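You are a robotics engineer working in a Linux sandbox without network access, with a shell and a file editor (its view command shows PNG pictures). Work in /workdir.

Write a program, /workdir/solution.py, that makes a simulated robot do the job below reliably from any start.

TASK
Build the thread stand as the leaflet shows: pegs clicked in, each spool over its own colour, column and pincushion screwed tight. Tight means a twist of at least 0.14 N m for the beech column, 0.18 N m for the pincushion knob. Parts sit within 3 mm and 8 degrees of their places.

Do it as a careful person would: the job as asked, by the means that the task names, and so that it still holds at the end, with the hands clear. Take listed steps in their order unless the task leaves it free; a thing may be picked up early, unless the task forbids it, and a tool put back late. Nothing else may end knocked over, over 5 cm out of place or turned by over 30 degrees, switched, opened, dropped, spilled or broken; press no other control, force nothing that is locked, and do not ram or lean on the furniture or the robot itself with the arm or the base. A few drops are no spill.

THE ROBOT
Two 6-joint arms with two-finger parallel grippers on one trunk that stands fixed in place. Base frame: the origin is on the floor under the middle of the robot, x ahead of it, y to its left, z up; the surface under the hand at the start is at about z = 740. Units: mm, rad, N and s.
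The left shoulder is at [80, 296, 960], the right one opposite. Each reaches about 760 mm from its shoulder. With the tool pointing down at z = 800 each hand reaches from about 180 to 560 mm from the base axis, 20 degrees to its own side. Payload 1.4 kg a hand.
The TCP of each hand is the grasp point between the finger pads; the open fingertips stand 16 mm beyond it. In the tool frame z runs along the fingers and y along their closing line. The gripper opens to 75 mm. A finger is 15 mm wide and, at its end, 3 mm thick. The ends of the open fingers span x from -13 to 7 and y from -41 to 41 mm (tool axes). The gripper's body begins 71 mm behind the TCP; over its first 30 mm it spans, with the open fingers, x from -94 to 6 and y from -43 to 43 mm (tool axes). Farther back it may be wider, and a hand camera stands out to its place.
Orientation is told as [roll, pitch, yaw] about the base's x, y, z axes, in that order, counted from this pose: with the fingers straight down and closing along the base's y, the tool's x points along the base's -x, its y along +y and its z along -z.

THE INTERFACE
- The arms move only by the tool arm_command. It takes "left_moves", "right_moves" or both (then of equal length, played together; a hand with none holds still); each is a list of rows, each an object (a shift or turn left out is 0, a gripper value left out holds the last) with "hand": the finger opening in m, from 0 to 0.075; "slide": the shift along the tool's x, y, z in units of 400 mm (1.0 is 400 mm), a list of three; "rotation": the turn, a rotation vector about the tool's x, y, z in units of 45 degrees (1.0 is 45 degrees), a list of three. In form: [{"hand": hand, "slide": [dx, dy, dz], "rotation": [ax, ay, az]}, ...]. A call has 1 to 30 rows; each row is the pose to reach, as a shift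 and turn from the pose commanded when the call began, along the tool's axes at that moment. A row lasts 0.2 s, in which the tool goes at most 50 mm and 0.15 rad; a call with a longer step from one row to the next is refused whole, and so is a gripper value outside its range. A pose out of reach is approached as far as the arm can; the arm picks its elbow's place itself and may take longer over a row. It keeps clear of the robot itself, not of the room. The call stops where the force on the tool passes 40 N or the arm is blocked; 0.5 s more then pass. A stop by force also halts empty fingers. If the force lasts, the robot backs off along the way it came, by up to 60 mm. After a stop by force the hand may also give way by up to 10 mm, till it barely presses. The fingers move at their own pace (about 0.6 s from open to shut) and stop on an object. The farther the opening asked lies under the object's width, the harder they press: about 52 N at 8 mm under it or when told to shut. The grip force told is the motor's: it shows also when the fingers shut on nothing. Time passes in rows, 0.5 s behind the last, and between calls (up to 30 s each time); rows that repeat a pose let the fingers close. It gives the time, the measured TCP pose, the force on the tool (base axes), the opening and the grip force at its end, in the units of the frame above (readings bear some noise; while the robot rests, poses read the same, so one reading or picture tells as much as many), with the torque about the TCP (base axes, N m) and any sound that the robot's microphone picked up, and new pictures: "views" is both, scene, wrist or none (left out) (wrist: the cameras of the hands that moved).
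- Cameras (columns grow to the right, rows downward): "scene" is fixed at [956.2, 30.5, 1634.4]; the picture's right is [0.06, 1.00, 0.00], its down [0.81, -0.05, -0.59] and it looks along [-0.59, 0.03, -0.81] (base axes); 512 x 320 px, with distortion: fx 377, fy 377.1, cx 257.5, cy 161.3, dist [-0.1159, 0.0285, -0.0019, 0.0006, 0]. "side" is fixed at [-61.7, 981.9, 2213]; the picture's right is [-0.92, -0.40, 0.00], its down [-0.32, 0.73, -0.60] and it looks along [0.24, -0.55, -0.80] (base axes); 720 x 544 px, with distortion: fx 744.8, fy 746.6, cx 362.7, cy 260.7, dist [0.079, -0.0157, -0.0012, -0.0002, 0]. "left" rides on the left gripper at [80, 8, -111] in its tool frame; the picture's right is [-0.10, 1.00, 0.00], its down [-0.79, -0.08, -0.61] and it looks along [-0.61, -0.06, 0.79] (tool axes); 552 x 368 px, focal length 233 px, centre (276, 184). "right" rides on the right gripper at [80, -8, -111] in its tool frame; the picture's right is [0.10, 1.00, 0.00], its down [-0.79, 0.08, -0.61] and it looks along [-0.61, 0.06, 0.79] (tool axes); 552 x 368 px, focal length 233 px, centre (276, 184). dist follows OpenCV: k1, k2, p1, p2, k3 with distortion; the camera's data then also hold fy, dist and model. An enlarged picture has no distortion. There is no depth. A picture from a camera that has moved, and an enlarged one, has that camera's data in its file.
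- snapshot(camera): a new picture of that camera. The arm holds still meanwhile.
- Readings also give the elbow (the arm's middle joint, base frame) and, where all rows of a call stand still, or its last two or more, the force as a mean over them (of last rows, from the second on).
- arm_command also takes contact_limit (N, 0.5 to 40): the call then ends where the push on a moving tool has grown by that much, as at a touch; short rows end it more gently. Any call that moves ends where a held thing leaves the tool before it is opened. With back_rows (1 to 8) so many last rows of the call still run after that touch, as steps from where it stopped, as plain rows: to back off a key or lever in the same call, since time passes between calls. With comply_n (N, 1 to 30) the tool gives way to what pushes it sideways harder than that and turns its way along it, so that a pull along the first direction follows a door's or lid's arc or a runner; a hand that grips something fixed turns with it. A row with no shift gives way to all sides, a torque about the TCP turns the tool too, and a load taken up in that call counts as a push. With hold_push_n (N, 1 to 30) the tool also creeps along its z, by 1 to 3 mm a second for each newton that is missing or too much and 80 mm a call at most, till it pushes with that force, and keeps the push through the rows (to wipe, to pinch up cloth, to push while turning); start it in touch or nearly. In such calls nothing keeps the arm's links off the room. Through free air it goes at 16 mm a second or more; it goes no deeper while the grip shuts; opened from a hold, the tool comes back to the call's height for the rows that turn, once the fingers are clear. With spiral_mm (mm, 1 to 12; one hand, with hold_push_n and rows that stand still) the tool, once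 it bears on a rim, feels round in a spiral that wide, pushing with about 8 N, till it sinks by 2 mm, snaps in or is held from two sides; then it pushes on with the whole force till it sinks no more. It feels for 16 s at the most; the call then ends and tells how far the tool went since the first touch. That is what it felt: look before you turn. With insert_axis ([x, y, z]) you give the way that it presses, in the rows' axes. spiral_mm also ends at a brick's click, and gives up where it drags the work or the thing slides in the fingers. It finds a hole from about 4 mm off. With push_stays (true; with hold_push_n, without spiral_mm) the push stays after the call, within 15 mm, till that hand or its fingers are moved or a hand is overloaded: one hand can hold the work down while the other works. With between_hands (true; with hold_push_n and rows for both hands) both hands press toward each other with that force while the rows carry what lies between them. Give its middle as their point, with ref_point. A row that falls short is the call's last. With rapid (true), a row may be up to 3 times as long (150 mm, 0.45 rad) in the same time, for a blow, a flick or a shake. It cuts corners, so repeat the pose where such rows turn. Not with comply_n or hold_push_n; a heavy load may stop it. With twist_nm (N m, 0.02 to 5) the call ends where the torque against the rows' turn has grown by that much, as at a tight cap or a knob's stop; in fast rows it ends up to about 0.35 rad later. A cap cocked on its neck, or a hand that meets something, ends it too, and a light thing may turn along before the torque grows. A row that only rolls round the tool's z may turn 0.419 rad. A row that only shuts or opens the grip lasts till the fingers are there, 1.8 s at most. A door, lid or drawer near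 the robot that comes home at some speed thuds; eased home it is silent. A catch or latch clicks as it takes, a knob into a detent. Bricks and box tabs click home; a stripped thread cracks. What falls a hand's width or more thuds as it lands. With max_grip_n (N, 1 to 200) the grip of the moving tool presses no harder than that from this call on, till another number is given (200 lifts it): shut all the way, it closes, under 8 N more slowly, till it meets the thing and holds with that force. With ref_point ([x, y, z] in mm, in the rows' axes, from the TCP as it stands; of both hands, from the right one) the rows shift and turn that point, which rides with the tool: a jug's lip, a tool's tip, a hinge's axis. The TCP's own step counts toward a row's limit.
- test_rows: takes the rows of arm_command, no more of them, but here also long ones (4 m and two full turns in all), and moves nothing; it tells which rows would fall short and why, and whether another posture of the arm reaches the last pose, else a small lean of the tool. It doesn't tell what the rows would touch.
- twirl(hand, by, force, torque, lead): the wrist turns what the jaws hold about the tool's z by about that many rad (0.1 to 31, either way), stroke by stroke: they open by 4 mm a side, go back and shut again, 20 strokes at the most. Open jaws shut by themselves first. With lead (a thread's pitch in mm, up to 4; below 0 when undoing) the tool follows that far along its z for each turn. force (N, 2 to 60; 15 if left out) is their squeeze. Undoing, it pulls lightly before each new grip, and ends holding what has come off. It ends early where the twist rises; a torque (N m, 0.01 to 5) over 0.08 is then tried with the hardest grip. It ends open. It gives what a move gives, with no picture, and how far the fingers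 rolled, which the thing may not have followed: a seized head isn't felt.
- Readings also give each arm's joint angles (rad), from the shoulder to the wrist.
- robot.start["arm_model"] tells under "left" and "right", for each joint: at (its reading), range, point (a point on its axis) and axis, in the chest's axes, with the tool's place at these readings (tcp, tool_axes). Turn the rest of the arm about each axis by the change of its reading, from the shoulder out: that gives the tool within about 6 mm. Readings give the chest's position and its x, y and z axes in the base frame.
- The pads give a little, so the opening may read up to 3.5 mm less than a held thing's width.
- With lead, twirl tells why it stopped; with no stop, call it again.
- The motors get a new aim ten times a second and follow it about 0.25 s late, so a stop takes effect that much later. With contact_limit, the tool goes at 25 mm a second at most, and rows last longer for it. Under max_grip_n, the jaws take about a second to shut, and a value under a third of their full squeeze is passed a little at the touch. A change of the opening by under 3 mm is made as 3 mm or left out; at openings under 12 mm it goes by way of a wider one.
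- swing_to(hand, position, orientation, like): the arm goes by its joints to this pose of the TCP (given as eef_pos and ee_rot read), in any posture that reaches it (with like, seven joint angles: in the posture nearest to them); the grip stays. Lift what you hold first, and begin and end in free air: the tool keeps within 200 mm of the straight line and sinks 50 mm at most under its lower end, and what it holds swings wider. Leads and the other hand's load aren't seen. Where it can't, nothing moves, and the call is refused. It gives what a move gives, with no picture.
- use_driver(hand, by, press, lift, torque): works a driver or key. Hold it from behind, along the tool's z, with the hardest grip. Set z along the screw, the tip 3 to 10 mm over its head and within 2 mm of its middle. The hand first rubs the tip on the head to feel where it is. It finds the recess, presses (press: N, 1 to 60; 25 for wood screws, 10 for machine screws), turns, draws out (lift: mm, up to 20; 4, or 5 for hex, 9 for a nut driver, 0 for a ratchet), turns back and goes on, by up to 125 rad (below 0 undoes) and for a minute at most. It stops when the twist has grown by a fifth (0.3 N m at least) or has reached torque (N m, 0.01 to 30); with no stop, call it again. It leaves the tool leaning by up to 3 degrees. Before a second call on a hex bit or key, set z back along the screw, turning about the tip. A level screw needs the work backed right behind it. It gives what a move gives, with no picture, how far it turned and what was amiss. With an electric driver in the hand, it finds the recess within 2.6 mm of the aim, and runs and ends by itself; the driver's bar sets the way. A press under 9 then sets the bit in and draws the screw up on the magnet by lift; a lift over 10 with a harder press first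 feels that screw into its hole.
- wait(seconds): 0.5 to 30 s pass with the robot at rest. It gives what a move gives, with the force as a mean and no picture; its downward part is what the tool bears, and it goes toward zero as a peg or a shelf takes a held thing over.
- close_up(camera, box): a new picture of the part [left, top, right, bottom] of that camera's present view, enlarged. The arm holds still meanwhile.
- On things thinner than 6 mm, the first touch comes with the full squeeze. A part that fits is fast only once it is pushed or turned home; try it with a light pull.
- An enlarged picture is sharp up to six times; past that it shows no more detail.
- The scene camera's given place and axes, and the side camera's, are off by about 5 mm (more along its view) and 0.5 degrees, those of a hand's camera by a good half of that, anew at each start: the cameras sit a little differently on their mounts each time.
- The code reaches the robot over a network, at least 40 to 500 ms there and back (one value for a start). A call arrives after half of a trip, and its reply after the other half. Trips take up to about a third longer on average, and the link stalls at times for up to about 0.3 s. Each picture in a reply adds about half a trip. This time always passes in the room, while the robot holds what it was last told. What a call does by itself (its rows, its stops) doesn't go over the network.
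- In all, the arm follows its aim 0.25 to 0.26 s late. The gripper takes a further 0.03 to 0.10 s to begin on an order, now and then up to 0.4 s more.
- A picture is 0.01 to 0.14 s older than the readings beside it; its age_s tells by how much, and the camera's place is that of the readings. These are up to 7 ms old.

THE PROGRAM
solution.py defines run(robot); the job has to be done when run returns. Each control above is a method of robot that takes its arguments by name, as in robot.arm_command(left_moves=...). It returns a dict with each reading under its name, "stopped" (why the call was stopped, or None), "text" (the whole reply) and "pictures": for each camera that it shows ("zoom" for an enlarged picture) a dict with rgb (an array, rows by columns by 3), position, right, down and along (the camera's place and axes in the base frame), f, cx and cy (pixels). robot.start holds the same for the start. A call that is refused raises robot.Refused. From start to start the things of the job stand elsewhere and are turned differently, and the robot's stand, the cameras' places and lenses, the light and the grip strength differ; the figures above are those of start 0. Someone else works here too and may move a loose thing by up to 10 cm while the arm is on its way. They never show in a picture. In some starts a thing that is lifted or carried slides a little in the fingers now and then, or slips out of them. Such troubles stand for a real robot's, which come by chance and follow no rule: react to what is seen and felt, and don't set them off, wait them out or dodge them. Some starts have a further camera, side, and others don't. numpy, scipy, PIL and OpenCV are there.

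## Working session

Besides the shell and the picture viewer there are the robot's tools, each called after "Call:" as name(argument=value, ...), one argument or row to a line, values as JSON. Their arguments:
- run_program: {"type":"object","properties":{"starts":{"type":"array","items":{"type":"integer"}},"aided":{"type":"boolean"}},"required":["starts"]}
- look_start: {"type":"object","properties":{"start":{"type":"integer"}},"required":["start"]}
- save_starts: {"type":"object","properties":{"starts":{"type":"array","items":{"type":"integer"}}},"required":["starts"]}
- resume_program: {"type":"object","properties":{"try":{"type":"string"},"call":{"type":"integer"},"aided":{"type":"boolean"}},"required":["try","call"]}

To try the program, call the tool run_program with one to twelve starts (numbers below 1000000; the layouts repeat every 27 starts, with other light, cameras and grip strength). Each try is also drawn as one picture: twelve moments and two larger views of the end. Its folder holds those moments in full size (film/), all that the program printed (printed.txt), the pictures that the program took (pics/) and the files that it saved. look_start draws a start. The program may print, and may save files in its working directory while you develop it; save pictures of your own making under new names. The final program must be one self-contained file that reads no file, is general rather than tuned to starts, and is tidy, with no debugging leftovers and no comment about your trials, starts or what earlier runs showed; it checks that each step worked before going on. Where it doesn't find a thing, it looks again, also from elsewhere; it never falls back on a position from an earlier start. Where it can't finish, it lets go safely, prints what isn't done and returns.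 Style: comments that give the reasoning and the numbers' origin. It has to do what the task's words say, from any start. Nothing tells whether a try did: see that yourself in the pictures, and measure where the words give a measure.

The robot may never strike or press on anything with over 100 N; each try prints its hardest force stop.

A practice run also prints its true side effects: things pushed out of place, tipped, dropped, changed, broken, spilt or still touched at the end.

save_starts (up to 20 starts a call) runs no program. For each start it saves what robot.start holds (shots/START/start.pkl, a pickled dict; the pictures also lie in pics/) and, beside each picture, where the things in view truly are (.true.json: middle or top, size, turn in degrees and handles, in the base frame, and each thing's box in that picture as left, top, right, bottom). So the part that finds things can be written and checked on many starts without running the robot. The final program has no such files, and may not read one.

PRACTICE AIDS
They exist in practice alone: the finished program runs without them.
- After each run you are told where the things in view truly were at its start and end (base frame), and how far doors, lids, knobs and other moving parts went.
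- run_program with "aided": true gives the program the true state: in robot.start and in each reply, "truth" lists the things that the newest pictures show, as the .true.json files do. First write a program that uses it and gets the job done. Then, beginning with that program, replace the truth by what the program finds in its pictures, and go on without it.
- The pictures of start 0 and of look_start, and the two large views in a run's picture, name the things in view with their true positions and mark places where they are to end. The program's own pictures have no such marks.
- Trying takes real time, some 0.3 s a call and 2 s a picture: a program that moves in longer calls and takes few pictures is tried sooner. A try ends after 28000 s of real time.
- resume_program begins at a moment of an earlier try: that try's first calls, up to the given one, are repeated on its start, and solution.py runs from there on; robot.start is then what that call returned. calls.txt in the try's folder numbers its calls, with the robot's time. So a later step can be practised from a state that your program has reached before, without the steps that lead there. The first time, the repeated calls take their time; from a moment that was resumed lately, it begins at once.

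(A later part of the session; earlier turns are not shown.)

```bash
cd /workdir && ls && wc -l src/*.py
```

```text
a1.py
a2.py
a3.py
a4.py
a5.py
a6.py
b1.py
b2.py
build.py
cal12.py
geo.py
lib.py
mos.py
off.py
pics
runs
shots
solution.py
src
start0
t1.py
t2.py
tile.py
tr.py
v
   27 src/dev.py
   27 src/e1.py
   26 src/e2.py
   24 src/e3.py
   35 src/e4.py
   31 src/e5.py
   28 src/e6.py
   66 src/exp_lib.py
  159 src/p1_geometry.py
  265 src/p2_arm.py
  235 src/p3_parts.py
  172 src/p4_vision.py
  139 src/p5_bench.py
   59 src/p6_plan.py
   83 src/vis0.py
   79 src/x_col.py
   28 src/x_survey.py
   28 src/x_tmp.py
 1511 total
```

```bash
cd /workdir && cat src/p1_geometry.py src/p2_arm.py
```

```text
"""Builds the thread stand in the leaflet's order: column, pegs, spools, shelf, bobbins, pincushion.

The arms are soft and their readings lie centimetres off, so everything rests on the hand cameras.
Models of the parts are fitted to the edges in the pictures. Each such sighting both places the part
and corrects a model of the arm's errors. A part is always measured in the fingers and its seat in
the same view before it goes on, and is looked at again afterwards.

Units are mm, rad, N and N m. A pose is a 4 x 4 matrix; most functions also take stacks of them.
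"""
import cv2
import numpy as np
from scipy.optimize import linear_sum_assignment
from scipy.spatial import ConvexHull
from scipy.spatial.transform import Rotation

X, Y, Z = np.eye(3)
inv = np.linalg.inv
norm = np.linalg.norm


class Setback(Exception):
    """A step did not work out; the caller may look again and try anew."""


# ---------------------------------------------------------------------------------------- poses

def shift(vector):
    vector = np.asarray(vector, float)
    pose = np.tile(np.eye(4), vector.shape[:-1] + (1, 1))
    pose[..., :3, 3] = vector
    return pose


def turn(vector):
    """The pose that turns by a rotation vector."""
    vector = np.asarray(vector, float)
    pose = shift(0 * vector)
    matrices = Rotation.from_rotvec(vector.reshape(-1, 3)).as_matrix()
    pose[..., :3, :3] = matrices.reshape(vector.shape + (3,))
    return pose


def about(axis, angle):
    return turn(np.multiply.outer(angle, axis))


def carry(pose, points):
    return points @ np.swapaxes(pose[..., :3, :3], -1, -2) + pose[..., None, :3, 3]


def difference(pose, origin):
    """The shift and the rotation vector, in the outer axes, that lead from origin to pose."""
    matrices = pose[..., :3, :3] @ np.swapaxes(origin[..., :3, :3], -1, -2)
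    vectors = Rotation.from_matrix(matrices.reshape(-1, 3, 3)).as_rotvec()
    return np.concatenate([(pose - origin)[..., :3, 3], vectors.reshape(matrices.shape[:-1])], -1)


def displaced(pose, step):
    """The inverse of difference."""
    moved = turn(step[..., 3:]) @ pose
    moved[..., :3, 3] = pose[..., :3, 3] + step[..., :3]
    return moved


def tilt_of(pose):
    return np.arccos(np.clip(pose[..., 2, 2], -1, 1))


def yaw_of(pose):
    return np.arctan2(pose[..., 1, 0] - pose[..., 0, 1], pose[..., 0, 0] + pose[..., 1, 1])


def grid(*axes):
    """All combinations of the values on the axes, one to a row."""
    return np.stack(np.meshgrid(*axes, indexing="ij"), -1).reshape(-1, len(axes)).astype(float)


def span(half, step):
    return step * np.arange(-round(half / step), round(half / step) + 1)


def circle(radius, count):
    angles = np.arange(count) * 2 * np.pi / count
    return radius * np.c_[np.cos(angles), np.sin(angles)]


# ---------------------------------------------------------------------------------------- the arm's chain
# The lengths and limits are those of robot.start["arm_model"], put in closed form so that thousands
# of hand poses can be weighed at once. The joints are heading, shoulder, elbow, wrist pitch, wrist
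# yaw and roll; the first four move the wrist in one upright plane.

HEADING, SHOULDER, ELBOW, PITCH, YAW, ROLL = range(6)
MOUNT = np.array([60.0, 300.0, 0.0])             # the left heading axis, from the chest
SHOULDER_OUT, UPPER_ARM, FOREARM, WRIST = 20.0, 264.0, 252.24, 74.0
STRAIGHT = 0.2403                                # the elbow's reading when it is stretched
FLANGE_TO_TCP = shift([44.0, 0.0, 166.33])
DOWN = np.diag([-1.0, 1.0, -1.0, 1.0])           # the tool at roll, pitch and yaw 0
# The joints' ranges. The heading is kept to the front and the elbow to its bent side.
LOWEST = np.array([-1.8, -1.52, STRAIGHT + 0.05, -1.52, -1.52, -2.04])
HIGHEST = np.array([1.8, 2.04, 3.03, 1.52, 1.52, 2.04])
# A pose keeps this far inside them, as the commands have to lead the joints. The elbow keeps further
# from stretched, where it could no longer move the hand outward.
RESERVE = np.array([0.08, 0.08, 0.2, 0.08, 0.08, 0.08])


def unfold(q):
    """Joint angles -> heading, the wrist's reach and height, the hand's pitch, wrist yaw, roll."""
    heading, shoulder, elbow, pitch, yaw, roll = np.moveaxis(q, -1, 0)
    forearm = shoulder + elbow - STRAIGHT
    reach = UPPER_ARM * np.sin(shoulder) + FOREARM * np.sin(forearm)
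    height = UPPER_ARM * np.cos(shoulder) + FOREARM * np.cos(forearm)
    return np.stack([heading, reach, height, shoulder + elbow + pitch - np.pi, yaw, roll], -1)


def fold(unfolded, least_bend=0.0):
    """The inverse of unfold. A wrist that is too far out keeps its height and is drawn in."""
    heading, reach, height, hand, yaw, roll = np.moveaxis(unfolded, -1, 0)
    squares, product = UPPER_ARM ** 2 + FOREARM ** 2, 2 * UPPER_ARM * FOREARM
    reach = np.minimum(reach, np.sqrt(np.maximum(squares + product * np.cos(least_bend) - height ** 2, 0)))
    bend = np.arccos(np.clip((reach ** 2 + height ** 2 - squares) / product, -1, 1))
    shoulder = np.arctan2(reach, height) - np.arctan2(FOREARM * np.sin(bend), UPPER_ARM + FOREARM * np.cos(bend))
    elbow = bend + STRAIGHT
    return np.stack([heading, shoulder, elbow, hand + np.pi - shoulder - elbow, yaw, roll], -1)


def chain(q):
    """The tool's pose, from the arm's mount, if the arm were as its drawing says."""
    heading, reach, height, hand, yaw, roll = np.moveaxis(unfold(q), -1, 0)
    wrist = shift(np.stack([SHOULDER_OUT + reach, 0 * reach, height], -1))
    return (about(Z, heading) @ wrist @ about(Y, hand) @ shift(-WRIST * Z)
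            @ about(X, yaw) @ about(Z, roll) @ DOWN @ FLANGE_TO_TCP)


def unchain(pose):
    """The inverse of chain. A pose out of reach gives a stretched elbow."""
    flange = pose @ inv(FLANGE_TO_TCP) @ DOWN
    heading = np.arctan2(flange[..., 1, 3], flange[..., 0, 3])
    flange = about(Z, -heading) @ flange
    hand = np.arctan2(flange[..., 0, 2], flange[..., 2, 2])
    return fold(np.stack([heading,
                          flange[..., 0, 3] - SHOULDER_OUT + WRIST * np.sin(hand),
                          flange[..., 2, 3] + WRIST * np.cos(hand),
                          hand,
                          np.arcsin(np.clip(-flange[..., 1, 2], -1, 1)),
                          np.arctan2(flange[..., 1, 0], flange[..., 1, 1])], -1))


def jacobian(q):
    return difference(chain(q + 1e-5 * np.eye(6)), chain(q)).T / 1e-5


def leeway(q):
    """How far the joint nearest to a limit is from it; below 0 the pose can't be held."""
    return (np.minimum(q - LOWEST, HIGHEST - q) - RESERVE).min(-1)


def hand_turn(yaw, lean):
    """The hand pointing down, its fingers leaning away from its camera, turned by yaw."""
    return about(Z, yaw) @ about(Y, -np.asarray(lean)) @ DOWN


# ---------------------------------------------------------------------------------------- calibration

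class Calibration:
    """A Kalman filter over the errors of both arms and the places of the things that stand upright.

    A thing stays put and level while a camera moves round it; that is all the filter goes by.
    """

    OFFSET, PLAY, SAG = slice(0, 6), slice(6, 12), slice(12, 15)
    MOUNT_SHIFT, MOUNT_TURN, CAMERA_SHIFT, CAMERA_TURN = (slice(i, i + 3) for i in (15, 18, 21, 24))
    # The spreads cover the errors that the robot's description owns up to: 2 to 6 degrees at the
    # hand, and about 3 mm and 0.3 degrees at its camera's mount.
    SPREAD = np.repeat([0.05, 0.002, 0.015, 10.0, 0.025, 2.5, 0.005], [6, 6, 3, 3, 3, 3, 3])
    # What the model leaves unexplained in one sighting (mm and rad).
    UNEXPLAINED = np.diag(np.repeat([0.5, 0.002], 3) ** 2)

    def __init__(self):
        self.state = np.zeros(0)
        self.covariance = np.zeros((0, 0))

    def enrol(self, values, spreads):
        """Adds unknowns and returns their indices."""
        slots = len(self.state) + np.arange(len(values))
        self.state = np.r_[self.state, values]
        self.covariance = np.pad(self.covariance, (0, len(values)))
        self.loosen(slots, spreads)
        return slots

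    def loosen(self, slots, spreads):
        self.covariance[slots, slots] += np.square(spreads)

    def update(self, slots, misfit, noise, gate=30.0):
        """Makes misfit(state[slots]) small. Returns False, and changes nothing, if it is past belief."""
        state = self.state
        for _ in range(3):
            values = misfit(state[slots] + np.vstack([0 * slots, 1e-5 * np.eye(len(slots))]))
            slope = (values[1:] - values[0]).T / 1e-5
            surprise = slope @ (state - self.state)[slots] - values[0]
            cross = self.covariance[:, slots] @ slope.T
            weight = inv(slope @ cross[slots] + noise)
            state = self.state + cross @ weight @ surprise
        if surprise @ weight @ surprise > gate:
            return False
        self.state = state
        self.covariance -= cross @ weight @ cross.T
        self.covariance = (self.covariance + self.covariance.T) / 2
        return True


# ---------------------------------------------------------------------------------------- the arms

class Arm:
    """One arm, steered joint by joint.

    Friction makes each joint trail its command by a nearly constant angle, a centimetre or more at the
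    hand. So each command leads the wanted angle by that lag, which is learnt from move to move, and a
    joint that is to stay gets a command in the middle of its dead band.
    """

    LAG = np.array([0.011, 0.033, 0.027, 0.026, 0.020, 0.019])   # read off free moves
    PLAY = 0.002                                                 # travel that takes up a gear's play
    STIFFNESS = np.array([80.0, 80.0, 80.0, 10.0, 10.0, 5.5])    # N m / rad, from pressing on the table
    WIDEST = 75.0

    def __init__(self, robot, side, calibration):
        self.robot, self.side, self.calibration = robot, side, calibration
        self.sign = 1.0 if side == "left" else -1.0
        self.mount = shift(np.round(robot.start["chest position"]) + MOUNT * [1, self.sign, 1])
        self.slots = calibration.enrol(0 * Calibration.SPREAD, Calibration.SPREAD)
        self.lead, self.trail = self.LAG.copy(), -self.LAG
        self.slack = np.zeros(6)
        self.read(robot.start)
        self.command = None                  # in joint angles; None while it isn't known
        self.held, self.grasp = None, None   # the thing in the fingers and its pose in the tool's axes
        self.heard = ""
        picture = robot.start["pictures"][side]
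        camera = shift(picture["position"])
        axes = np.transpose([picture[name] for name in ("right", "down", "along")])
        camera[:3, :3] = Rotation.from_matrix(axes).as_matrix()
        self.lens = inv(self.mount @ chain(self.q)) @ camera
        self.focal, self.centre = picture["f"], np.array([picture["cx"], picture["cy"]])
        self.size = np.array(np.shape(picture["rgb"])[1::-1])

    def read(self, reply):
        """Takes the joint angles from a reply. They come in steps of 0.1 degree; the pose refines them."""
        raw = reply[self.side + "_joint angles"]
        q = np.array([-self.sign * raw[0], raw[1], raw[3], raw[4],
                      self.sign * (raw[5] - np.pi / 2), self.sign * raw[6]])
        told = shift(reply[self.side + "_eef_pos"])
        told[:3, :3] = Rotation.from_euler("xyz", reply[self.side + "_ee_rot"]).as_matrix()
        weights = 1 / np.repeat([0.1, 0.0004], 3)
        slope = jacobian(q) * weights[:, None]
        error = difference(told @ DOWN, self.mount @ chain(q)) * weights
        self.q = q + np.linalg.solve(slope.T @ slope + np.eye(6) / 0.001 ** 2, slope.T @ error)
        self.opening = reply[self.side + "_width"]
        self.force = np.array(reply[self.side + "_force"])
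        self.moment = np.array(reply[self.side + "_moment"])

    # ---- where the hand truly is

    def slack_at(self, q):
        return np.clip(self.slack + (q - self.q) / self.PLAY, -1, 1)

    @staticmethod
    def true_angles(errors, q, slack):
        """The links' angles: the motors' with their offsets, the gears' play and the sag under weight."""
        unfolded = unfold(q)
        hand = -130 * np.sin(unfolded[..., 3])          # the hand's weight acts about 130 mm below the wrist
        whole = unfolded[..., 1] + hand
        levers = np.stack([whole, whole - UPPER_ARM * np.sin(q[..., SHOULDER]), hand], -1) / 400
        angles = q + errors[..., Calibration.OFFSET] + errors[..., Calibration.PLAY] * slack
        angles[..., SHOULDER:YAW] += errors[..., Calibration.SAG] * levers
        return angles

    def true_mount(self, errors):
        return self.mount @ shift(errors[..., Calibration.MOUNT_SHIFT]) @ turn(errors[..., Calibration.MOUNT_TURN])

    def true_lens(self, errors):
        return shift(errors[..., Calibration.CAMERA_SHIFT]) @ self.lens @ turn(errors[..., Calibration.CAMERA_TURN])

    def true_tool(self, errors, q, slack):
        return self.true_mount(errors) @ chain(self.true_angles(errors, q, slack))

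    @property
    def errors(self):
        return self.calibration.state[self.slots]

    def tool(self, q=None):
        q = self.q if q is None else q
        return self.true_tool(self.errors, q, self.slack_at(q))

    def joints(self, pose):
        """The readings at which the tool truly has this pose."""
        q = wanted = unchain(inv(self.true_mount(self.errors)) @ pose)
        for _ in range(4):
            q = q + wanted - self.true_angles(self.errors, q, self.slack_at(q))
        return q

    def margin(self, pose):
        """The leeway at this pose; out of reach stays out of reach, whatever the elbow's offset."""
        bend = unchain(inv(self.true_mount(self.errors)) @ pose)[..., ELBOW] - (LOWEST + RESERVE)[ELBOW]
        return np.minimum(leeway(self.joints(pose)), bend)

    # ---- commands

    def resume(self):
        """Makes the command known again, at the start or after a stop, without moving the hand."""
        pose = self.mount @ chain(self.q)
        angles = Rotation.from_matrix((pose @ DOWN)[:3, :3]).as_euler("xyz")
        command = self.q
        self.read(self.robot.swing_to(hand=self.side, position=pose[:3, 3].tolist(), orientation=angles.tolist()))
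        self.command = command

    def play(self, commands, opening=None):
        """Sends joint commands, a row each, split where a row would pass 50 mm or 0.15 rad."""
        if self.command is None:
            self.resume()
        rows = [self.command]
        for command in np.clip(commands, LOWEST, HIGHEST):
            step = difference(chain(command), chain(rows[-1]))
            count = int(max(norm(step[:3]) / 45, norm(step[3:]) / 0.135)) + 1
            rows.extend(np.linspace(rows[-1], command, count + 1)[1:])
        for first in range(1, len(rows), 30):
            batch = np.array(rows[first:first + 30])
            steps = difference(inv(chain(self.command)) @ chain(batch), np.eye(4))
            moves = [{"slide": (step[:3] / 400).tolist(), "rotation": (step[3:] / (np.pi / 4)).tolist()}
                     for step in steps]
            if opening is not None:
                moves[0]["hand"] = min(opening, self.WIDEST) / 1000
            before = self.q
            reply = self.robot.arm_command(**{self.side + "_moves": moves})
            self.read(reply)
            self.slack = np.clip(self.slack + (self.q - before) / self.PLAY, -1, 1)
            self.heard += reply["text"]
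            trouble = reply["stopped"] or ("out of reach" in reply["text"] and "out of reach")
            self.command = None if trouble else batch[-1]
            if trouble:
                raise Setback(f"the {self.side} arm was stopped: {trouble}")

    def glide(self, path, opening=None, push=None, free=True):
        """Follows joint angles, a row each, while pressing with the force push (a vector) if given.

        Only a move through free air tells the lags.
        """
        path = np.vstack([self.q, path])
        steps = np.diff(path, axis=0)
        sense = np.sign(steps) * (np.ptp(path, axis=0) > 0.001)
        for row in range(1, len(sense)):
            sense[row] = np.where(abs(steps[row]) > 1e-5, sense[row], sense[row - 1])
        middle, half = (self.lead + self.trail) / 2, (self.lead - self.trail) / 2
        commands = np.vstack([path[0] + middle + 0.7 * half * sense[0], path[1:] + middle + half * sense])
        if push is not None:
            ramp = np.minimum(np.arange(len(path)) / min(4, len(steps)), 1)
            commands += ramp[:, None] * [jacobian(q)[:3].T @ push / 1000 / self.STIFFNESS for q in path]
        self.play([*commands, *[commands[-1]] * 3], opening)       # the wrist takes a second to settle
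        last_run = (np.cumprod(sense[::-1] == sense[-1], axis=0) * steps[::-1]).sum(0)
        self.slack = np.where(abs(last_run) > 0.01, sense[-1], self.slack)
        if free:
            lag = np.clip(self.command - self.q, -2 * self.LAG, 2 * self.LAG)
            self.lead += 0.6 * (lag - self.lead) * (last_run > 0.012)
            self.trail += 0.6 * (lag - self.trail) * (last_run < -0.012)

    def relax(self, opening=None):
        """Takes all load off the joints; then, if an opening is given, moves the fingers."""
        command = self.q + (self.lead + self.trail) / 2
        self.play([command] * 2)
        if opening is not None:
            self.play([command] * 5, opening)

    def pace(self, corners, speed):
        """Rows along straight joint moves, speed mm apart at most and easing out at each corner."""
        rows, start = [], self.q
        for corner in corners:
            step = difference(chain(corner), chain(start))
            count = int(1.5 * max(norm(step[:3]), 320 * norm(step[3:])) / speed) + 2
            rows.extend(start + np.outer(ease(count), corner - start))
            start = corner
        return rows

    def line(self, pose, speed=10.0, **options):
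        """Takes the tool straight to a pose with all joints."""
        start = self.tool()
        step = difference(pose, start)
        count = int(1.5 * max(norm(step[:3]), 320 * norm(step[3:])) / speed) + 2
        poses = displaced(start, np.outer(ease(count), step))
        unfolded = unfold(self.joints(poses))
        self.glide(fold(unfolded, least_bend=0.12), **options)

    # The last millimetres. Heading and elbow stick and then jump by millimetres, so they rest. The wrist
    # moves finely and does the aiming, which tilts the hand by a degree at most; then the shoulder alone
    # swings the hand down on a known arc.

    def poised(self, pose, height):
        """The tool's pose from which the shoulder alone lowers it by height to this pose."""
        q = self.joints(pose)
        q[SHOULDER] += height / jacobian(q)[2, SHOULDER]
        return self.tool(q)

    def solve(self, point, target):
        """The angles that take a point of the tool to a target by shoulder and wrist alone."""
        q, free = self.q.copy(), [SHOULDER, PITCH, YAW]
        for _ in range(5):
            slope = carry(chain(q + 1e-5 * np.eye(6)[free]), point[None]) - carry(chain(q), point[None])
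            q[free] += np.linalg.solve(slope[:, 0].T / 1e-5, target - carry(self.tool(q), point[None])[0])
        return q

    def aim(self, point, target, within=0.3):
        """Turns the wrist so that the shoulder's arc takes a point of the tool through a target."""
        for _ in range(4):
            q = self.solve(point, target)
            q[SHOULDER] = self.q[SHOULDER]
            if norm(carry(self.tool(q), point[None]) - carry(self.tool(), point[None])) < within:
                break
            self.glide(self.pace([q], 4.0))

    def land(self, point, *targets, **options):
        """Lowers a point of the tool through the targets."""
        self.glide(self.pace([self.solve(point, target) for target in targets], 3.0), **options)


def ease(count):
    """Shares of a way for count rows, with a gentle start and end."""
    return (1 - np.cos(np.linspace(0, np.pi, count + 1)[1:])) / 2
```

```bash
cd /workdir && cat src/p3_parts.py src/p4_vision.py
```

```text
# ---------------------------------------------------------------------------------------- the parts

class Shape:
    """A thing as upright cylinders: rows of x, y, radius, bottom, top, with their marks and colours.

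    The marks say which edges show in a picture: t the top rim, b the bottom rim, s the two sides,
    d the outline of a dome. A cylinder without height is a hole's mouth or a painted disc.
    """

    def __init__(self, *layers):
        self.solids = np.array([(0, 0, *layer[:3]) for layer in layers], float).reshape(-1, 5)
        self.marks = [layer[3] for layer in layers]
        self.colours = [layer[4] for layer in layers]

    def plus(self, other, *places):
        """This shape together with a copy of another at each place."""
        whole = Shape()
        whole.solids = np.vstack([self.solids] + [other.solids + (x, y, 0, z, z) for x, y, z in places])
        whole.marks = self.marks + other.marks * len(places)
        whole.colours = self.colours + other.colours * len(places)
        return whole

    @property
    def radius(self):
        return (norm(self.solids[:, :2], axis=1) + self.solids[:, 2]).max()

    @property
    def top(self):
        return self.solids[:, 4].max()

    def rims(self):
        """Points round the top and the bottom of each cylinder."""
        return np.vstack([np.c_[(x, y) + circle(radius, int(radius) + 4), np.full(int(radius) + 4, z)]
                          for x, y, radius, bottom, top in self.solids for z in (bottom, top)])

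    def edges(self, eye, step):
        """Points, step apart, on the edges as seen from eye: places, directions and edge numbers."""
        found = []
        for (x, y, radius, bottom, top), marks in zip(self.solids, self.marks):
            count = max(10, int(2 * np.pi * radius / step))
            ring = np.c_[circle(1.0, count), np.zeros(count)]
            for mark, z in (("b", bottom), ("t", top)):
                if mark in marks:
                    found.append(((x, y, z) + radius * ring, np.cross(Z, ring)))
            towards = eye - (x, y, bottom)
            if "s" in marks and norm(towards[:2]) > 1.2 * radius:
                count = max(2, int(0.7 * (top - bottom) / step))
                rise = np.outer((np.arange(count) + 0.5) / count * (top - bottom), Z)
                for side in (1, -1):
                    angle = np.arctan2(towards[1], towards[0]) + side * np.arccos(radius / norm(towards[:2]))
                    foot = np.array([x + radius * np.cos(angle), y + radius * np.sin(angle), bottom])
                    found.append((foot + rise, np.tile(side * Z, (count, 1))))
            if "d" in marks:
                # Scaled to a unit ball, the outline is the circle where the sight lines touch.
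                scale = np.array([radius, radius, top - bottom])
                far = norm(towards / scale)
                axes = np.linalg.svd((towards / scale)[None])[2]
                points = towards / scale / far ** 2 + np.sqrt(1 - 1 / far ** 2) * ring[:, :2] @ axes[1:]
                upper = points[:, 2] > 0
                found.append(((x, y, bottom) + points[upper] * scale, np.cross(towards / scale, points[upper]) * scale))
        numbers = np.repeat(np.arange(len(found)), [len(points) for points, _ in found])
        directions = np.vstack([directions for _, directions in found])
        return np.vstack([points for points, _ in found]), directions / norm(directions, axis=1)[:, None], numbers

    def patches(self, eye):
        """Points on the coloured faces that are turned to eye, and their colours' names."""
        points, names = [], []
        for (x, y, radius, bottom, top), marks, colour in zip(self.solids, self.marks, self.colours):
            if colour is None:
                continue
            bearing = np.arctan2(eye[1] - y, eye[0] - x)
            if "d" in marks:
                spots = [(0.6 * radius, bearing + angle, bottom + 0.8 * (top - bottom)) for angle in span(2.5, 1.25)]
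            elif "t" in marks:
                spots = [(0.75 * radius, bearing + angle, top) for angle in span(2.7, 0.9)]
            else:
                spots = [(radius, bearing + angle, bottom + share * (top - bottom))
                         for angle in (-0.5, 0.5) for share in (0.3, 0.5, 0.7)]
            points += [(x + out * np.cos(angle), y + out * np.sin(angle), z) for out, angle, z in spots]
            names += [colour] * len(spots)
        return np.array(points), np.array(names)


def blocked(points, eye, solids):
    """Which sight lines from the points to eye pass through one of the upright cylinders."""
    solids = solids[solids[:, 4] - solids[:, 3] > 0.5] + (0, 0, -0.15, 0.15, -0.15)   # no face hides its own rim
    sight = eye - points
    offset = points[:, None, :2] - solids[:, :2]
    flat = (sight[:, :2] ** 2).sum(1)[:, None] + 1e-9
    middle = -(offset * sight[:, None, :2]).sum(2) / flat
    square = middle ** 2 - ((offset ** 2).sum(2) - solids[:, 2] ** 2) / flat
    half = np.sqrt(np.maximum(square, 0))
    low, high = ((solids[:, column] - points[:, 2:]) / (sight[:, 2:] + 1e-9) for column in (3, 4))
    enters = np.maximum(np.maximum(middle - half, np.minimum(low, high)), 0)
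    leaves = np.minimum(np.minimum(middle + half, np.maximum(low, high)), 1)
    return (enters < leaves).any(1)


def gap(points, solids):
    """The least distance from a cloud of points (or from each of a stack of clouds) to the cylinders."""
    least = np.full(points.shape[:-2], 1000.0)
    for x, y, radius, bottom, top in solids:
        beside = np.hypot(points[..., 0] - x, points[..., 1] - y) - radius
        beyond = np.maximum(points[..., 2] - top, bottom - points[..., 2])
        distance = np.hypot(np.maximum(beside, 0), np.maximum(beyond, 0)) + np.minimum(np.maximum(beside, beyond), 0)
        least = np.minimum(least, distance.min(-1))
    return least


class Kind:
    """What is the same for all things of one sort.

    width: across where it is gripped. hold: how high the pads take it. foot: the height at which it
    stands. sides: 1 for a thing with a front, 3 for the shelf, 0 for round things. reversible: either
    end may be up.
    """

    def __init__(self, name, shape, count, width=0.0, hold=0.0, foot=743.0, sides=0, reversible=False):
        self.name, self.shape, self.count = name, shape, count
        self.width, self.hold, self.foot, self.sides, self.reversible = width, hold, foot, sides, reversible


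class Thing:
    def __init__(self, kind, pose):
        self.kind, self.pose = kind, pose
        self.colour = None
        self.slots = None         # its place among the calibration's unknowns, while it stands upright
        self.seat = None          # once it is mounted: its pose on the base

    def __str__(self):
        return f"{self.colour} {self.kind.name}" if self.colour else self.kind.name

    @property
    def place(self):
        return self.pose[:3, 3]

    @property
    def upright(self):
        return tilt_of(self.pose) < 0.15

    def solids(self):
        """Its cylinders in the room; a thing that lies is covered by a row of upright ones."""
        solids = self.kind.shape.solids
        if not self.upright:
            solids = np.array([(x, y, radius, z, z) for x, y, radius, bottom, top in solids
                               for z in np.linspace(bottom, top, int((top - bottom) / max(radius, 4)) + 2)])
        low, high = (carry(self.pose, solids[:, [0, 1, column]]) for column in (3, 4))
        bulge = 0 if self.upright else solids[:, 2] * np.sin(tilt_of(self.pose))
        return np.c_[low[:, :2], solids[:, 2], low[:, 2] - bulge, high[:, 2] + bulge]


# The sizes were measured in close pictures from several sides. A part's origin is the middle of its
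# foot; the base's is the middle of its top face.
TABLE, TRAY = 740.0, 744.0
COLOURS = ("red", "yellow", "green", "blue", "white")
SOCKETS = np.c_[circle(62.0, 5), np.zeros(5)]
SHELF_PINS = np.c_[circle(35.0, 3), np.zeros(3)]

BASE = Kind("base", Shape((90, -20, -20, "b", None), (86, -20, 0, "t", None), (42, 0, 0, "t", "walnut"),
                          (15.8, 0, 3.3, "t", None), (3, 3.3, 20, "", None))
            .plus(Shape((21.5, 0, 0, "t", None), (8.8, 0, 12.2, "ts", None), (4, 12.2, 12.2, "t", None)), *SOCKETS),
            1, foot=760.0, sides=5)
BASE.shape.marks[2] = ""
COLUMN = Kind("column", Shape((13.3, 0, 7.4, "bs", None), (13.3, 7.4, 62.4, "bs", "beech"), (13.3, 62.4, 70, "bts", None),
                              (2.75, 70, 102, "bs", None), (1.8, 102, 104, "t", None)),
              1, width=26.6, hold=42.0)
PEG = Kind("peg", Shape((3.5, 0, 9.65, "", None), (9, 9.65, 17.2, "bts", "beech"), (4.03, 17.2, 63, "s", "beech"),
                        (2.6, 63, 67, "t", None)),
           5, width=8.0, hold=38.0, foot=747.0)
SPOOL = Kind("spool", Shape((14.8, 0, 3.5, "b", None), (14.4, 3.5, 36.5, "bs", "thread"), (14.8, 36.5, 40, "bt", "pale"),
                            (5.7, 40, 40, "t", None)),
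             5, width=29.6, hold=25.0, reversible=True)
SHELF = Kind("shelf", Shape((47, 0, 6.9, "bt", "walnut"), (11, 6.9, 22, "bts", None), (3.8, 22, 22, "t", None))
             .plus(Shape((2.57, 6.9, 23, "s", None), (1.67, 23, 25.7, "t", None)), *SHELF_PINS),
             1, width=22.0, hold=16.0, sides=3)
BOBBIN = Kind("bobbin", Shape((10.5, 0, 1.1, "b", None), (9.85, 1.1, 10.9, "bs", "pink"), (10.5, 10.9, 12, "bt", "steel"),
                              (3.9, 12, 12, "t", None)),
              3, width=21.0, hold=8.0, reversible=True)
CUSHION = Kind("pincushion", Shape((19, 0, 14, "bs", "beech"), (18, 14, 20, "bs", None), (18, 20, 34, "d", "velvet")),
               1, width=38.0, hold=9.0)
PARTS = (COLUMN, PEG, SPOOL, SHELF, BOBBIN, CUSHION)


# ---------------------------------------------------------------------------------------- the hand's bulk
# In the tool's axes, from the robot's description and from pictures of one hand taken by the other.

FINGER_Z = (16, 0, -9, -20, -26, -44, -56)
FINGER_FRONT = (-6, -19, -27, -38, -45, -68, -90)      # the back edge is straight, at x = 7
FINGER_THICK = (3, 6, 7, 12, 15, 27, 27)
BOXES = (((-94, 10), (-45, 45), (-150, -60)),          # the gripper's body
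         ((10, 70), (-10, 10), (-135, -118)),          # the camera's bracket
         ((62, 108), (-30, 30), (-143, -98)))          # the camera


def finger_points(opening, step=6.0):
    points = []
    for z in np.linspace(FINGER_Z[0], FINGER_Z[-1], int(72 / step) + 1):
        front, thick = (np.interp(-z, np.negative(FINGER_Z), values) for values in (FINGER_FRONT, FINGER_THICK))
        across = np.linspace(0, thick, int(thick / step / 1.5) + 2) + opening / 2
        layer = grid(np.linspace(7, front, int((7 - front) / step) + 2), across, [z])
        rim = np.isin(layer[:, 0], (7, front)) | np.isin(layer[:, 1], across[[0, -1]])
        points.append(layer[rim])
    return np.vstack(points)


def box_points(limits, step=11.0):
    points = grid(*(np.linspace(low, high, int((high - low) / step) + 2) for low, high in limits))
    return points[(points[:, 2] == limits[2][1]) | np.isin(points[:, 0], limits[0])]


def hand_points(opening):
    finger = finger_points(opening)
    return np.vstack([finger, finger * (1, -1, 1), *map(box_points, BOXES)])


def hand_faces(opening):
    """The faces of the convex pieces that can stand in the hand camera's sight."""
    finger = finger_points(opening, 12.0)
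    pieces = [piece * (1, side, 1) for side in (1, -1) for piece in (finger[finger[:, 2] > -21], finger[finger[:, 2] < -19])]
    pieces.append(grid((-94, 12), (-62, 62), (-150, -68)))
    return [np.unique(ConvexHull(piece).equations.round(6), axis=0) for piece in pieces]


def behind_hand(points, eye, faces):
    """Which sight lines, in the tool's axes, pass through the hand."""
    hidden = np.zeros(len(points), bool)
    for planes in faces:
        start, end = points @ planes[:, :3].T + planes[:, 3] - 0.3, eye @ planes[:, :3].T + planes[:, 3] - 0.3
        crossing = start / (start - end + 1e-12)
        enters = np.where(start > 0, np.where(end > 0, np.inf, crossing), 0).max(1)
        leaves = np.where((end > 0) & (start <= 0), crossing, 1).min(1)
        hidden |= enters < leaves
    return hidden


# ---------------------------------------------------------------------------------------- seeing

class Sighting:
    """A fitted pose with its covariance, and the share of the model's edges that the picture bears out."""

    def __init__(self, pose, covariance, support, coverage):
        self.pose, self.covariance, self.support, self.coverage = pose, covariance, support, coverage


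class View:
    """A picture of a hand camera, with the arm's state when it was taken."""

    def __init__(self, arm, rgb, focal, centre):
        self.arm, self.rgb, self.focal, self.centre = arm, rgb, focal, centre
        self.q, self.slack, self.faces = arm.q, arm.slack, hand_faces(arm.opening)
        self.size = np.array(rgb.shape[1::-1])
        # Logarithms make an edge as strong in dim light as in bright; the 25 keeps the grain in the darks down.
        self.image = cv2.GaussianBlur(np.log(rgb.astype(np.float32) + 25), (0, 0), 0.8)
        self.grain = None
        self.refresh()

    @classmethod
    def take(cls, arm, points):
        """An enlarged picture that just holds these points of the room."""
        local = carry(inv(arm.tool() @ arm.true_lens(arm.errors)), points)
        pixels = np.clip(local[:, :2] / np.maximum(local[:, 2:], 1) * arm.focal + arm.centre, 0, arm.size)
        half = arm.size / 2 * np.clip((np.ptp(pixels, axis=0) / arm.size).max(), 1 / 6, 1)   # sharp up to six times
        middle = np.clip((pixels.min(0) + pixels.max(0)) / 2, half, arm.size - half)
        box = np.round(np.r_[middle - half, middle + half]).astype(int).tolist()
        picture = arm.robot.close_up(camera=arm.side, box=box)["pictures"]["zoom"]
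        return cls(arm, np.asarray(picture["rgb"]), picture["f"], np.array([picture["cx"], picture["cy"]]))

    def refresh(self):
        """Places the camera by the calibration as it now stands."""
        self.tool = self.arm.true_tool(self.arm.errors, self.q, self.slack)
        self.camera = self.tool @ self.arm.true_lens(self.arm.errors)
        self.eye = self.camera[:3, 3]

    def reduced(self, point, pixels_per_mm):
        """The same view, no finer than so many pixels to a millimetre at a point."""
        scale = pixels_per_mm * norm(point - self.eye) / self.focal
        if scale > 0.9:
            return self
        view = View.__new__(View)
        view.__dict__.update(self.__dict__, focal=self.focal * scale, centre=self.centre * scale, grain=None)
        view.image = cv2.GaussianBlur(cv2.resize(self.image, None, fx=scale, fy=scale, interpolation=cv2.INTER_AREA), (0, 0), 0.7)
        view.size = np.array(view.image.shape[1::-1])
        return view

    def project(self, points):
        local = (points - self.eye) @ self.camera[:3, :3]
        return local[..., :2] / np.maximum(local[..., 2:], 1) * self.focal + self.centre - 0.5

    def sample(self, image, pixels, border=cv2.BORDER_REPLICATE):
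        flat = pixels.astype(np.float32).reshape(len(pixels), -1, 2)
        return cv2.remap(image, flat, None, cv2.INTER_LINEAR, borderMode=border).reshape(*pixels.shape[:-1], -1)

    def shows(self, points, solids=None):
        """Which points lie in the picture, and neither behind the hand nor behind the cylinders."""
        pixels = self.project(points)
        seen = (pixels > 3).all(1) & (pixels < self.size - 4).all(1)
        to_tool = inv(self.tool)
        seen &= ~behind_hand(carry(to_tool, points), carry(to_tool, self.eye[None])[0], self.faces)
        return seen if solids is None else seen & ~blocked(points, self.eye, solids)

    def outline(self, shape, pose, spacing):
        """The edge points of a shape that it doesn't hide itself, in its axes, with their normals in the picture."""
        eye = carry(inv(pose), self.eye[None])[0]
        points, directions, numbers = shape.edges(eye, spacing * norm(eye) / self.focal)
        keep = ~blocked(points, eye, shape.solids)
        points, directions = points[keep], directions[keep]
        along = self.project(carry(pose, points + 0.05 * directions)) - self.project(carry(pose, points))
        return points, along[:, ::-1] * (1, -1) / (norm(along, axis=1)[:, None] + 1e-12), numbers[keep]

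    def edges_across(self, pixels, normals, reach):
        """The edges that cross each normal within reach pixels: how far out, and how clear (0 to 1)."""
        steps = np.arange(-reach - 2, reach + 3.0)
        lines = pixels[:, None] + steps[:, None] * normals[:, None]
        sideways = (normals[:, ::-1] * (1, -1))[:, None]
        profile = sum(self.sample(self.image, lines + offset * sideways) for offset in (-2, 0, 2)) / 3
        slope = (profile[:, 2:] - profile[:, :-2]) / 2
        grey = slope.mean(2)
        # Changes of hue count double: shadows change the brightness alone.
        strength = np.sqrt(grey ** 2 + 4 * ((slope - grey[..., None]) ** 2).mean(2))
        before, peak, after = strength[:, :-2], strength[:, 1:-1], strength[:, 2:]
        offsets = steps[2:-2] + np.clip(0.5 * (before - after) / np.minimum(before - 2 * peak + after, -1e-9), -0.5, 0.5)
        return offsets, ((peak > before) & (peak >= after)) * peak ** 2 / (peak ** 2 + 0.03 ** 2)

    def fit(self, shape, pose, spreads, solids=None, reaches=(6, 3, 3), expected=None):
        """Moves a shape from a first pose onto the picture's edges.

        spreads (a covariance of shift and turn) says how far it may stray from the expected pose.
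        """
        expected = pose if expected is None else expected
        prior = inv(spreads)
        for reach in reaches:
            points, normals, _ = self.outline(shape, pose, 5.0)
            seen = self.shows(carry(pose, points), solids)
            if seen.sum() < 12:
                return Sighting(pose, spreads, 0.0, 0.0)
            points, normals = points[seen], normals[seen]
            pixels = self.project(carry(pose, points))
            offsets, clarity = self.edges_across(pixels, normals, reach)
            rows = np.arange(len(points))
            # Each point follows the clearest edge near it, and "near" narrows from round to round.
            for near in np.geomspace(0.6 * reach, max(0.2 * reach, 0.6), 5):
                places = carry(pose, points)
                errors = offsets - ((self.project(places) - pixels) * normals).sum(1)[:, None]
                weights = clarity * np.exp(-0.5 * (errors / near) ** 2)
                best = weights.argmax(1)
                weights, errors = weights[rows, best], errors[rows, best]
                local = (places - self.eye) @ self.camera[:3, :3]
                pull = np.c_[normals, -(normals * local[:, :2]).sum(1) / local[:, 2]] * self.focal / local[:, 2:]
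                pull = pull @ self.camera[:3, :3].T
                slope = np.c_[pull, np.cross(places - pose[:3, 3], pull)]
                weighted = slope.T * weights / 4                     # neighbouring points err alike
                covariance = inv(weighted @ slope + prior)
                pose = displaced(pose, covariance @ (weighted @ errors - prior @ difference(pose, expected)))
        return Sighting(pose, covariance, weights.mean(), seen.mean())

    def scan(self, shape, pose, offsets, solids=None):
        """How well the picture's edges run along a shape's outline (up to 0.5), for each shift of its pose."""
        if self.grain is None:
            smooth = cv2.GaussianBlur(self.image, (0, 0), 1.0)
            across, down = (cv2.Sobel(smooth, -1, *order) / 8 for order in ((1, 0), (0, 1)))
            across, down = (2 * slope - slope.mean(2, keepdims=True) for slope in (across, down))
            xx, xy, yy = (across * across).mean(2), (across * down).mean(2), (down * down).mean(2)
            self.grain = cv2.GaussianBlur(np.dstack([xx - yy, 2 * xy]) / (xx + yy + 0.015 ** 2)[..., None], (0, 0), 1.2)
        points, normals, _ = self.outline(shape, pose, 5.0)
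        points = carry(pose, points)
        seen = self.shows(points, solids)
        if seen.mean() < 0.3:
            return np.zeros(len(offsets))
        pick = np.flatnonzero(seen)[::seen.sum() // 150 + 1]
        doubled = np.c_[normals[pick, 0] ** 2 - normals[pick, 1] ** 2, 2 * normals[pick, 0] * normals[pick, 1]]
        grain = self.sample(self.grain, self.project(points[pick] + offsets[:, None]), cv2.BORDER_CONSTANT)
        return np.einsum("ijk,jk->i", grain, doubled) / len(pick) / 2


def spread(shift_mm, turn_rad):
    """A covariance of shift and turn from spreads, given for all three axes alike or for each."""
    return np.diag(np.r_[np.broadcast_to(shift_mm, 3), np.broadcast_to(turn_rad, 3)] ** 2.0)


def peaks(scores, places, apart, count):
    """The indices of the best scores whose places lie apart."""
    scores, best = scores.copy(), []
    while len(best) < count and scores.max() > 0:
        best.append(scores.argmax())
        scores[norm(places - places[best[-1]], axis=1) < apart] = 0
    return best


def search(view, shape, starts, offsets, spreads, solids, tries=3):
    """The best fit of a shape among the start poses shifted by the offsets."""
    coarse = view.reduced(starts[0][:3, 3], sharpness(shape))
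    scores = np.concatenate([coarse.scan(shape, start, offsets, solids) for start in starts])
    poses = (shift(offsets) @ np.array(starts)[:, None]).reshape(-1, 4, 4)
    landmarks = carry(poses, np.array([[0, 0, 0], [0, 0, shape.top]])).reshape(-1, 6)
    best = Sighting(starts[0], spreads, 0.0, 0.0)
    for index in peaks(scores, landmarks, 5 / sharpness(shape), tries):
        rough = coarse.fit(shape, poses[index], spreads, solids, (6, 4))
        sighting = view.fit(shape, rough.pose, spreads, solids, (5, 3, 3), poses[index])
        best = max(best, sighting, key=lambda one: one.support)
    return best


def sharpness(shape):
    """Pixels to a millimetre for a search: enough for the outline, too few for the thread's texture."""
    return float(np.clip(40 / shape.radius, 0.7, 2.0))
```

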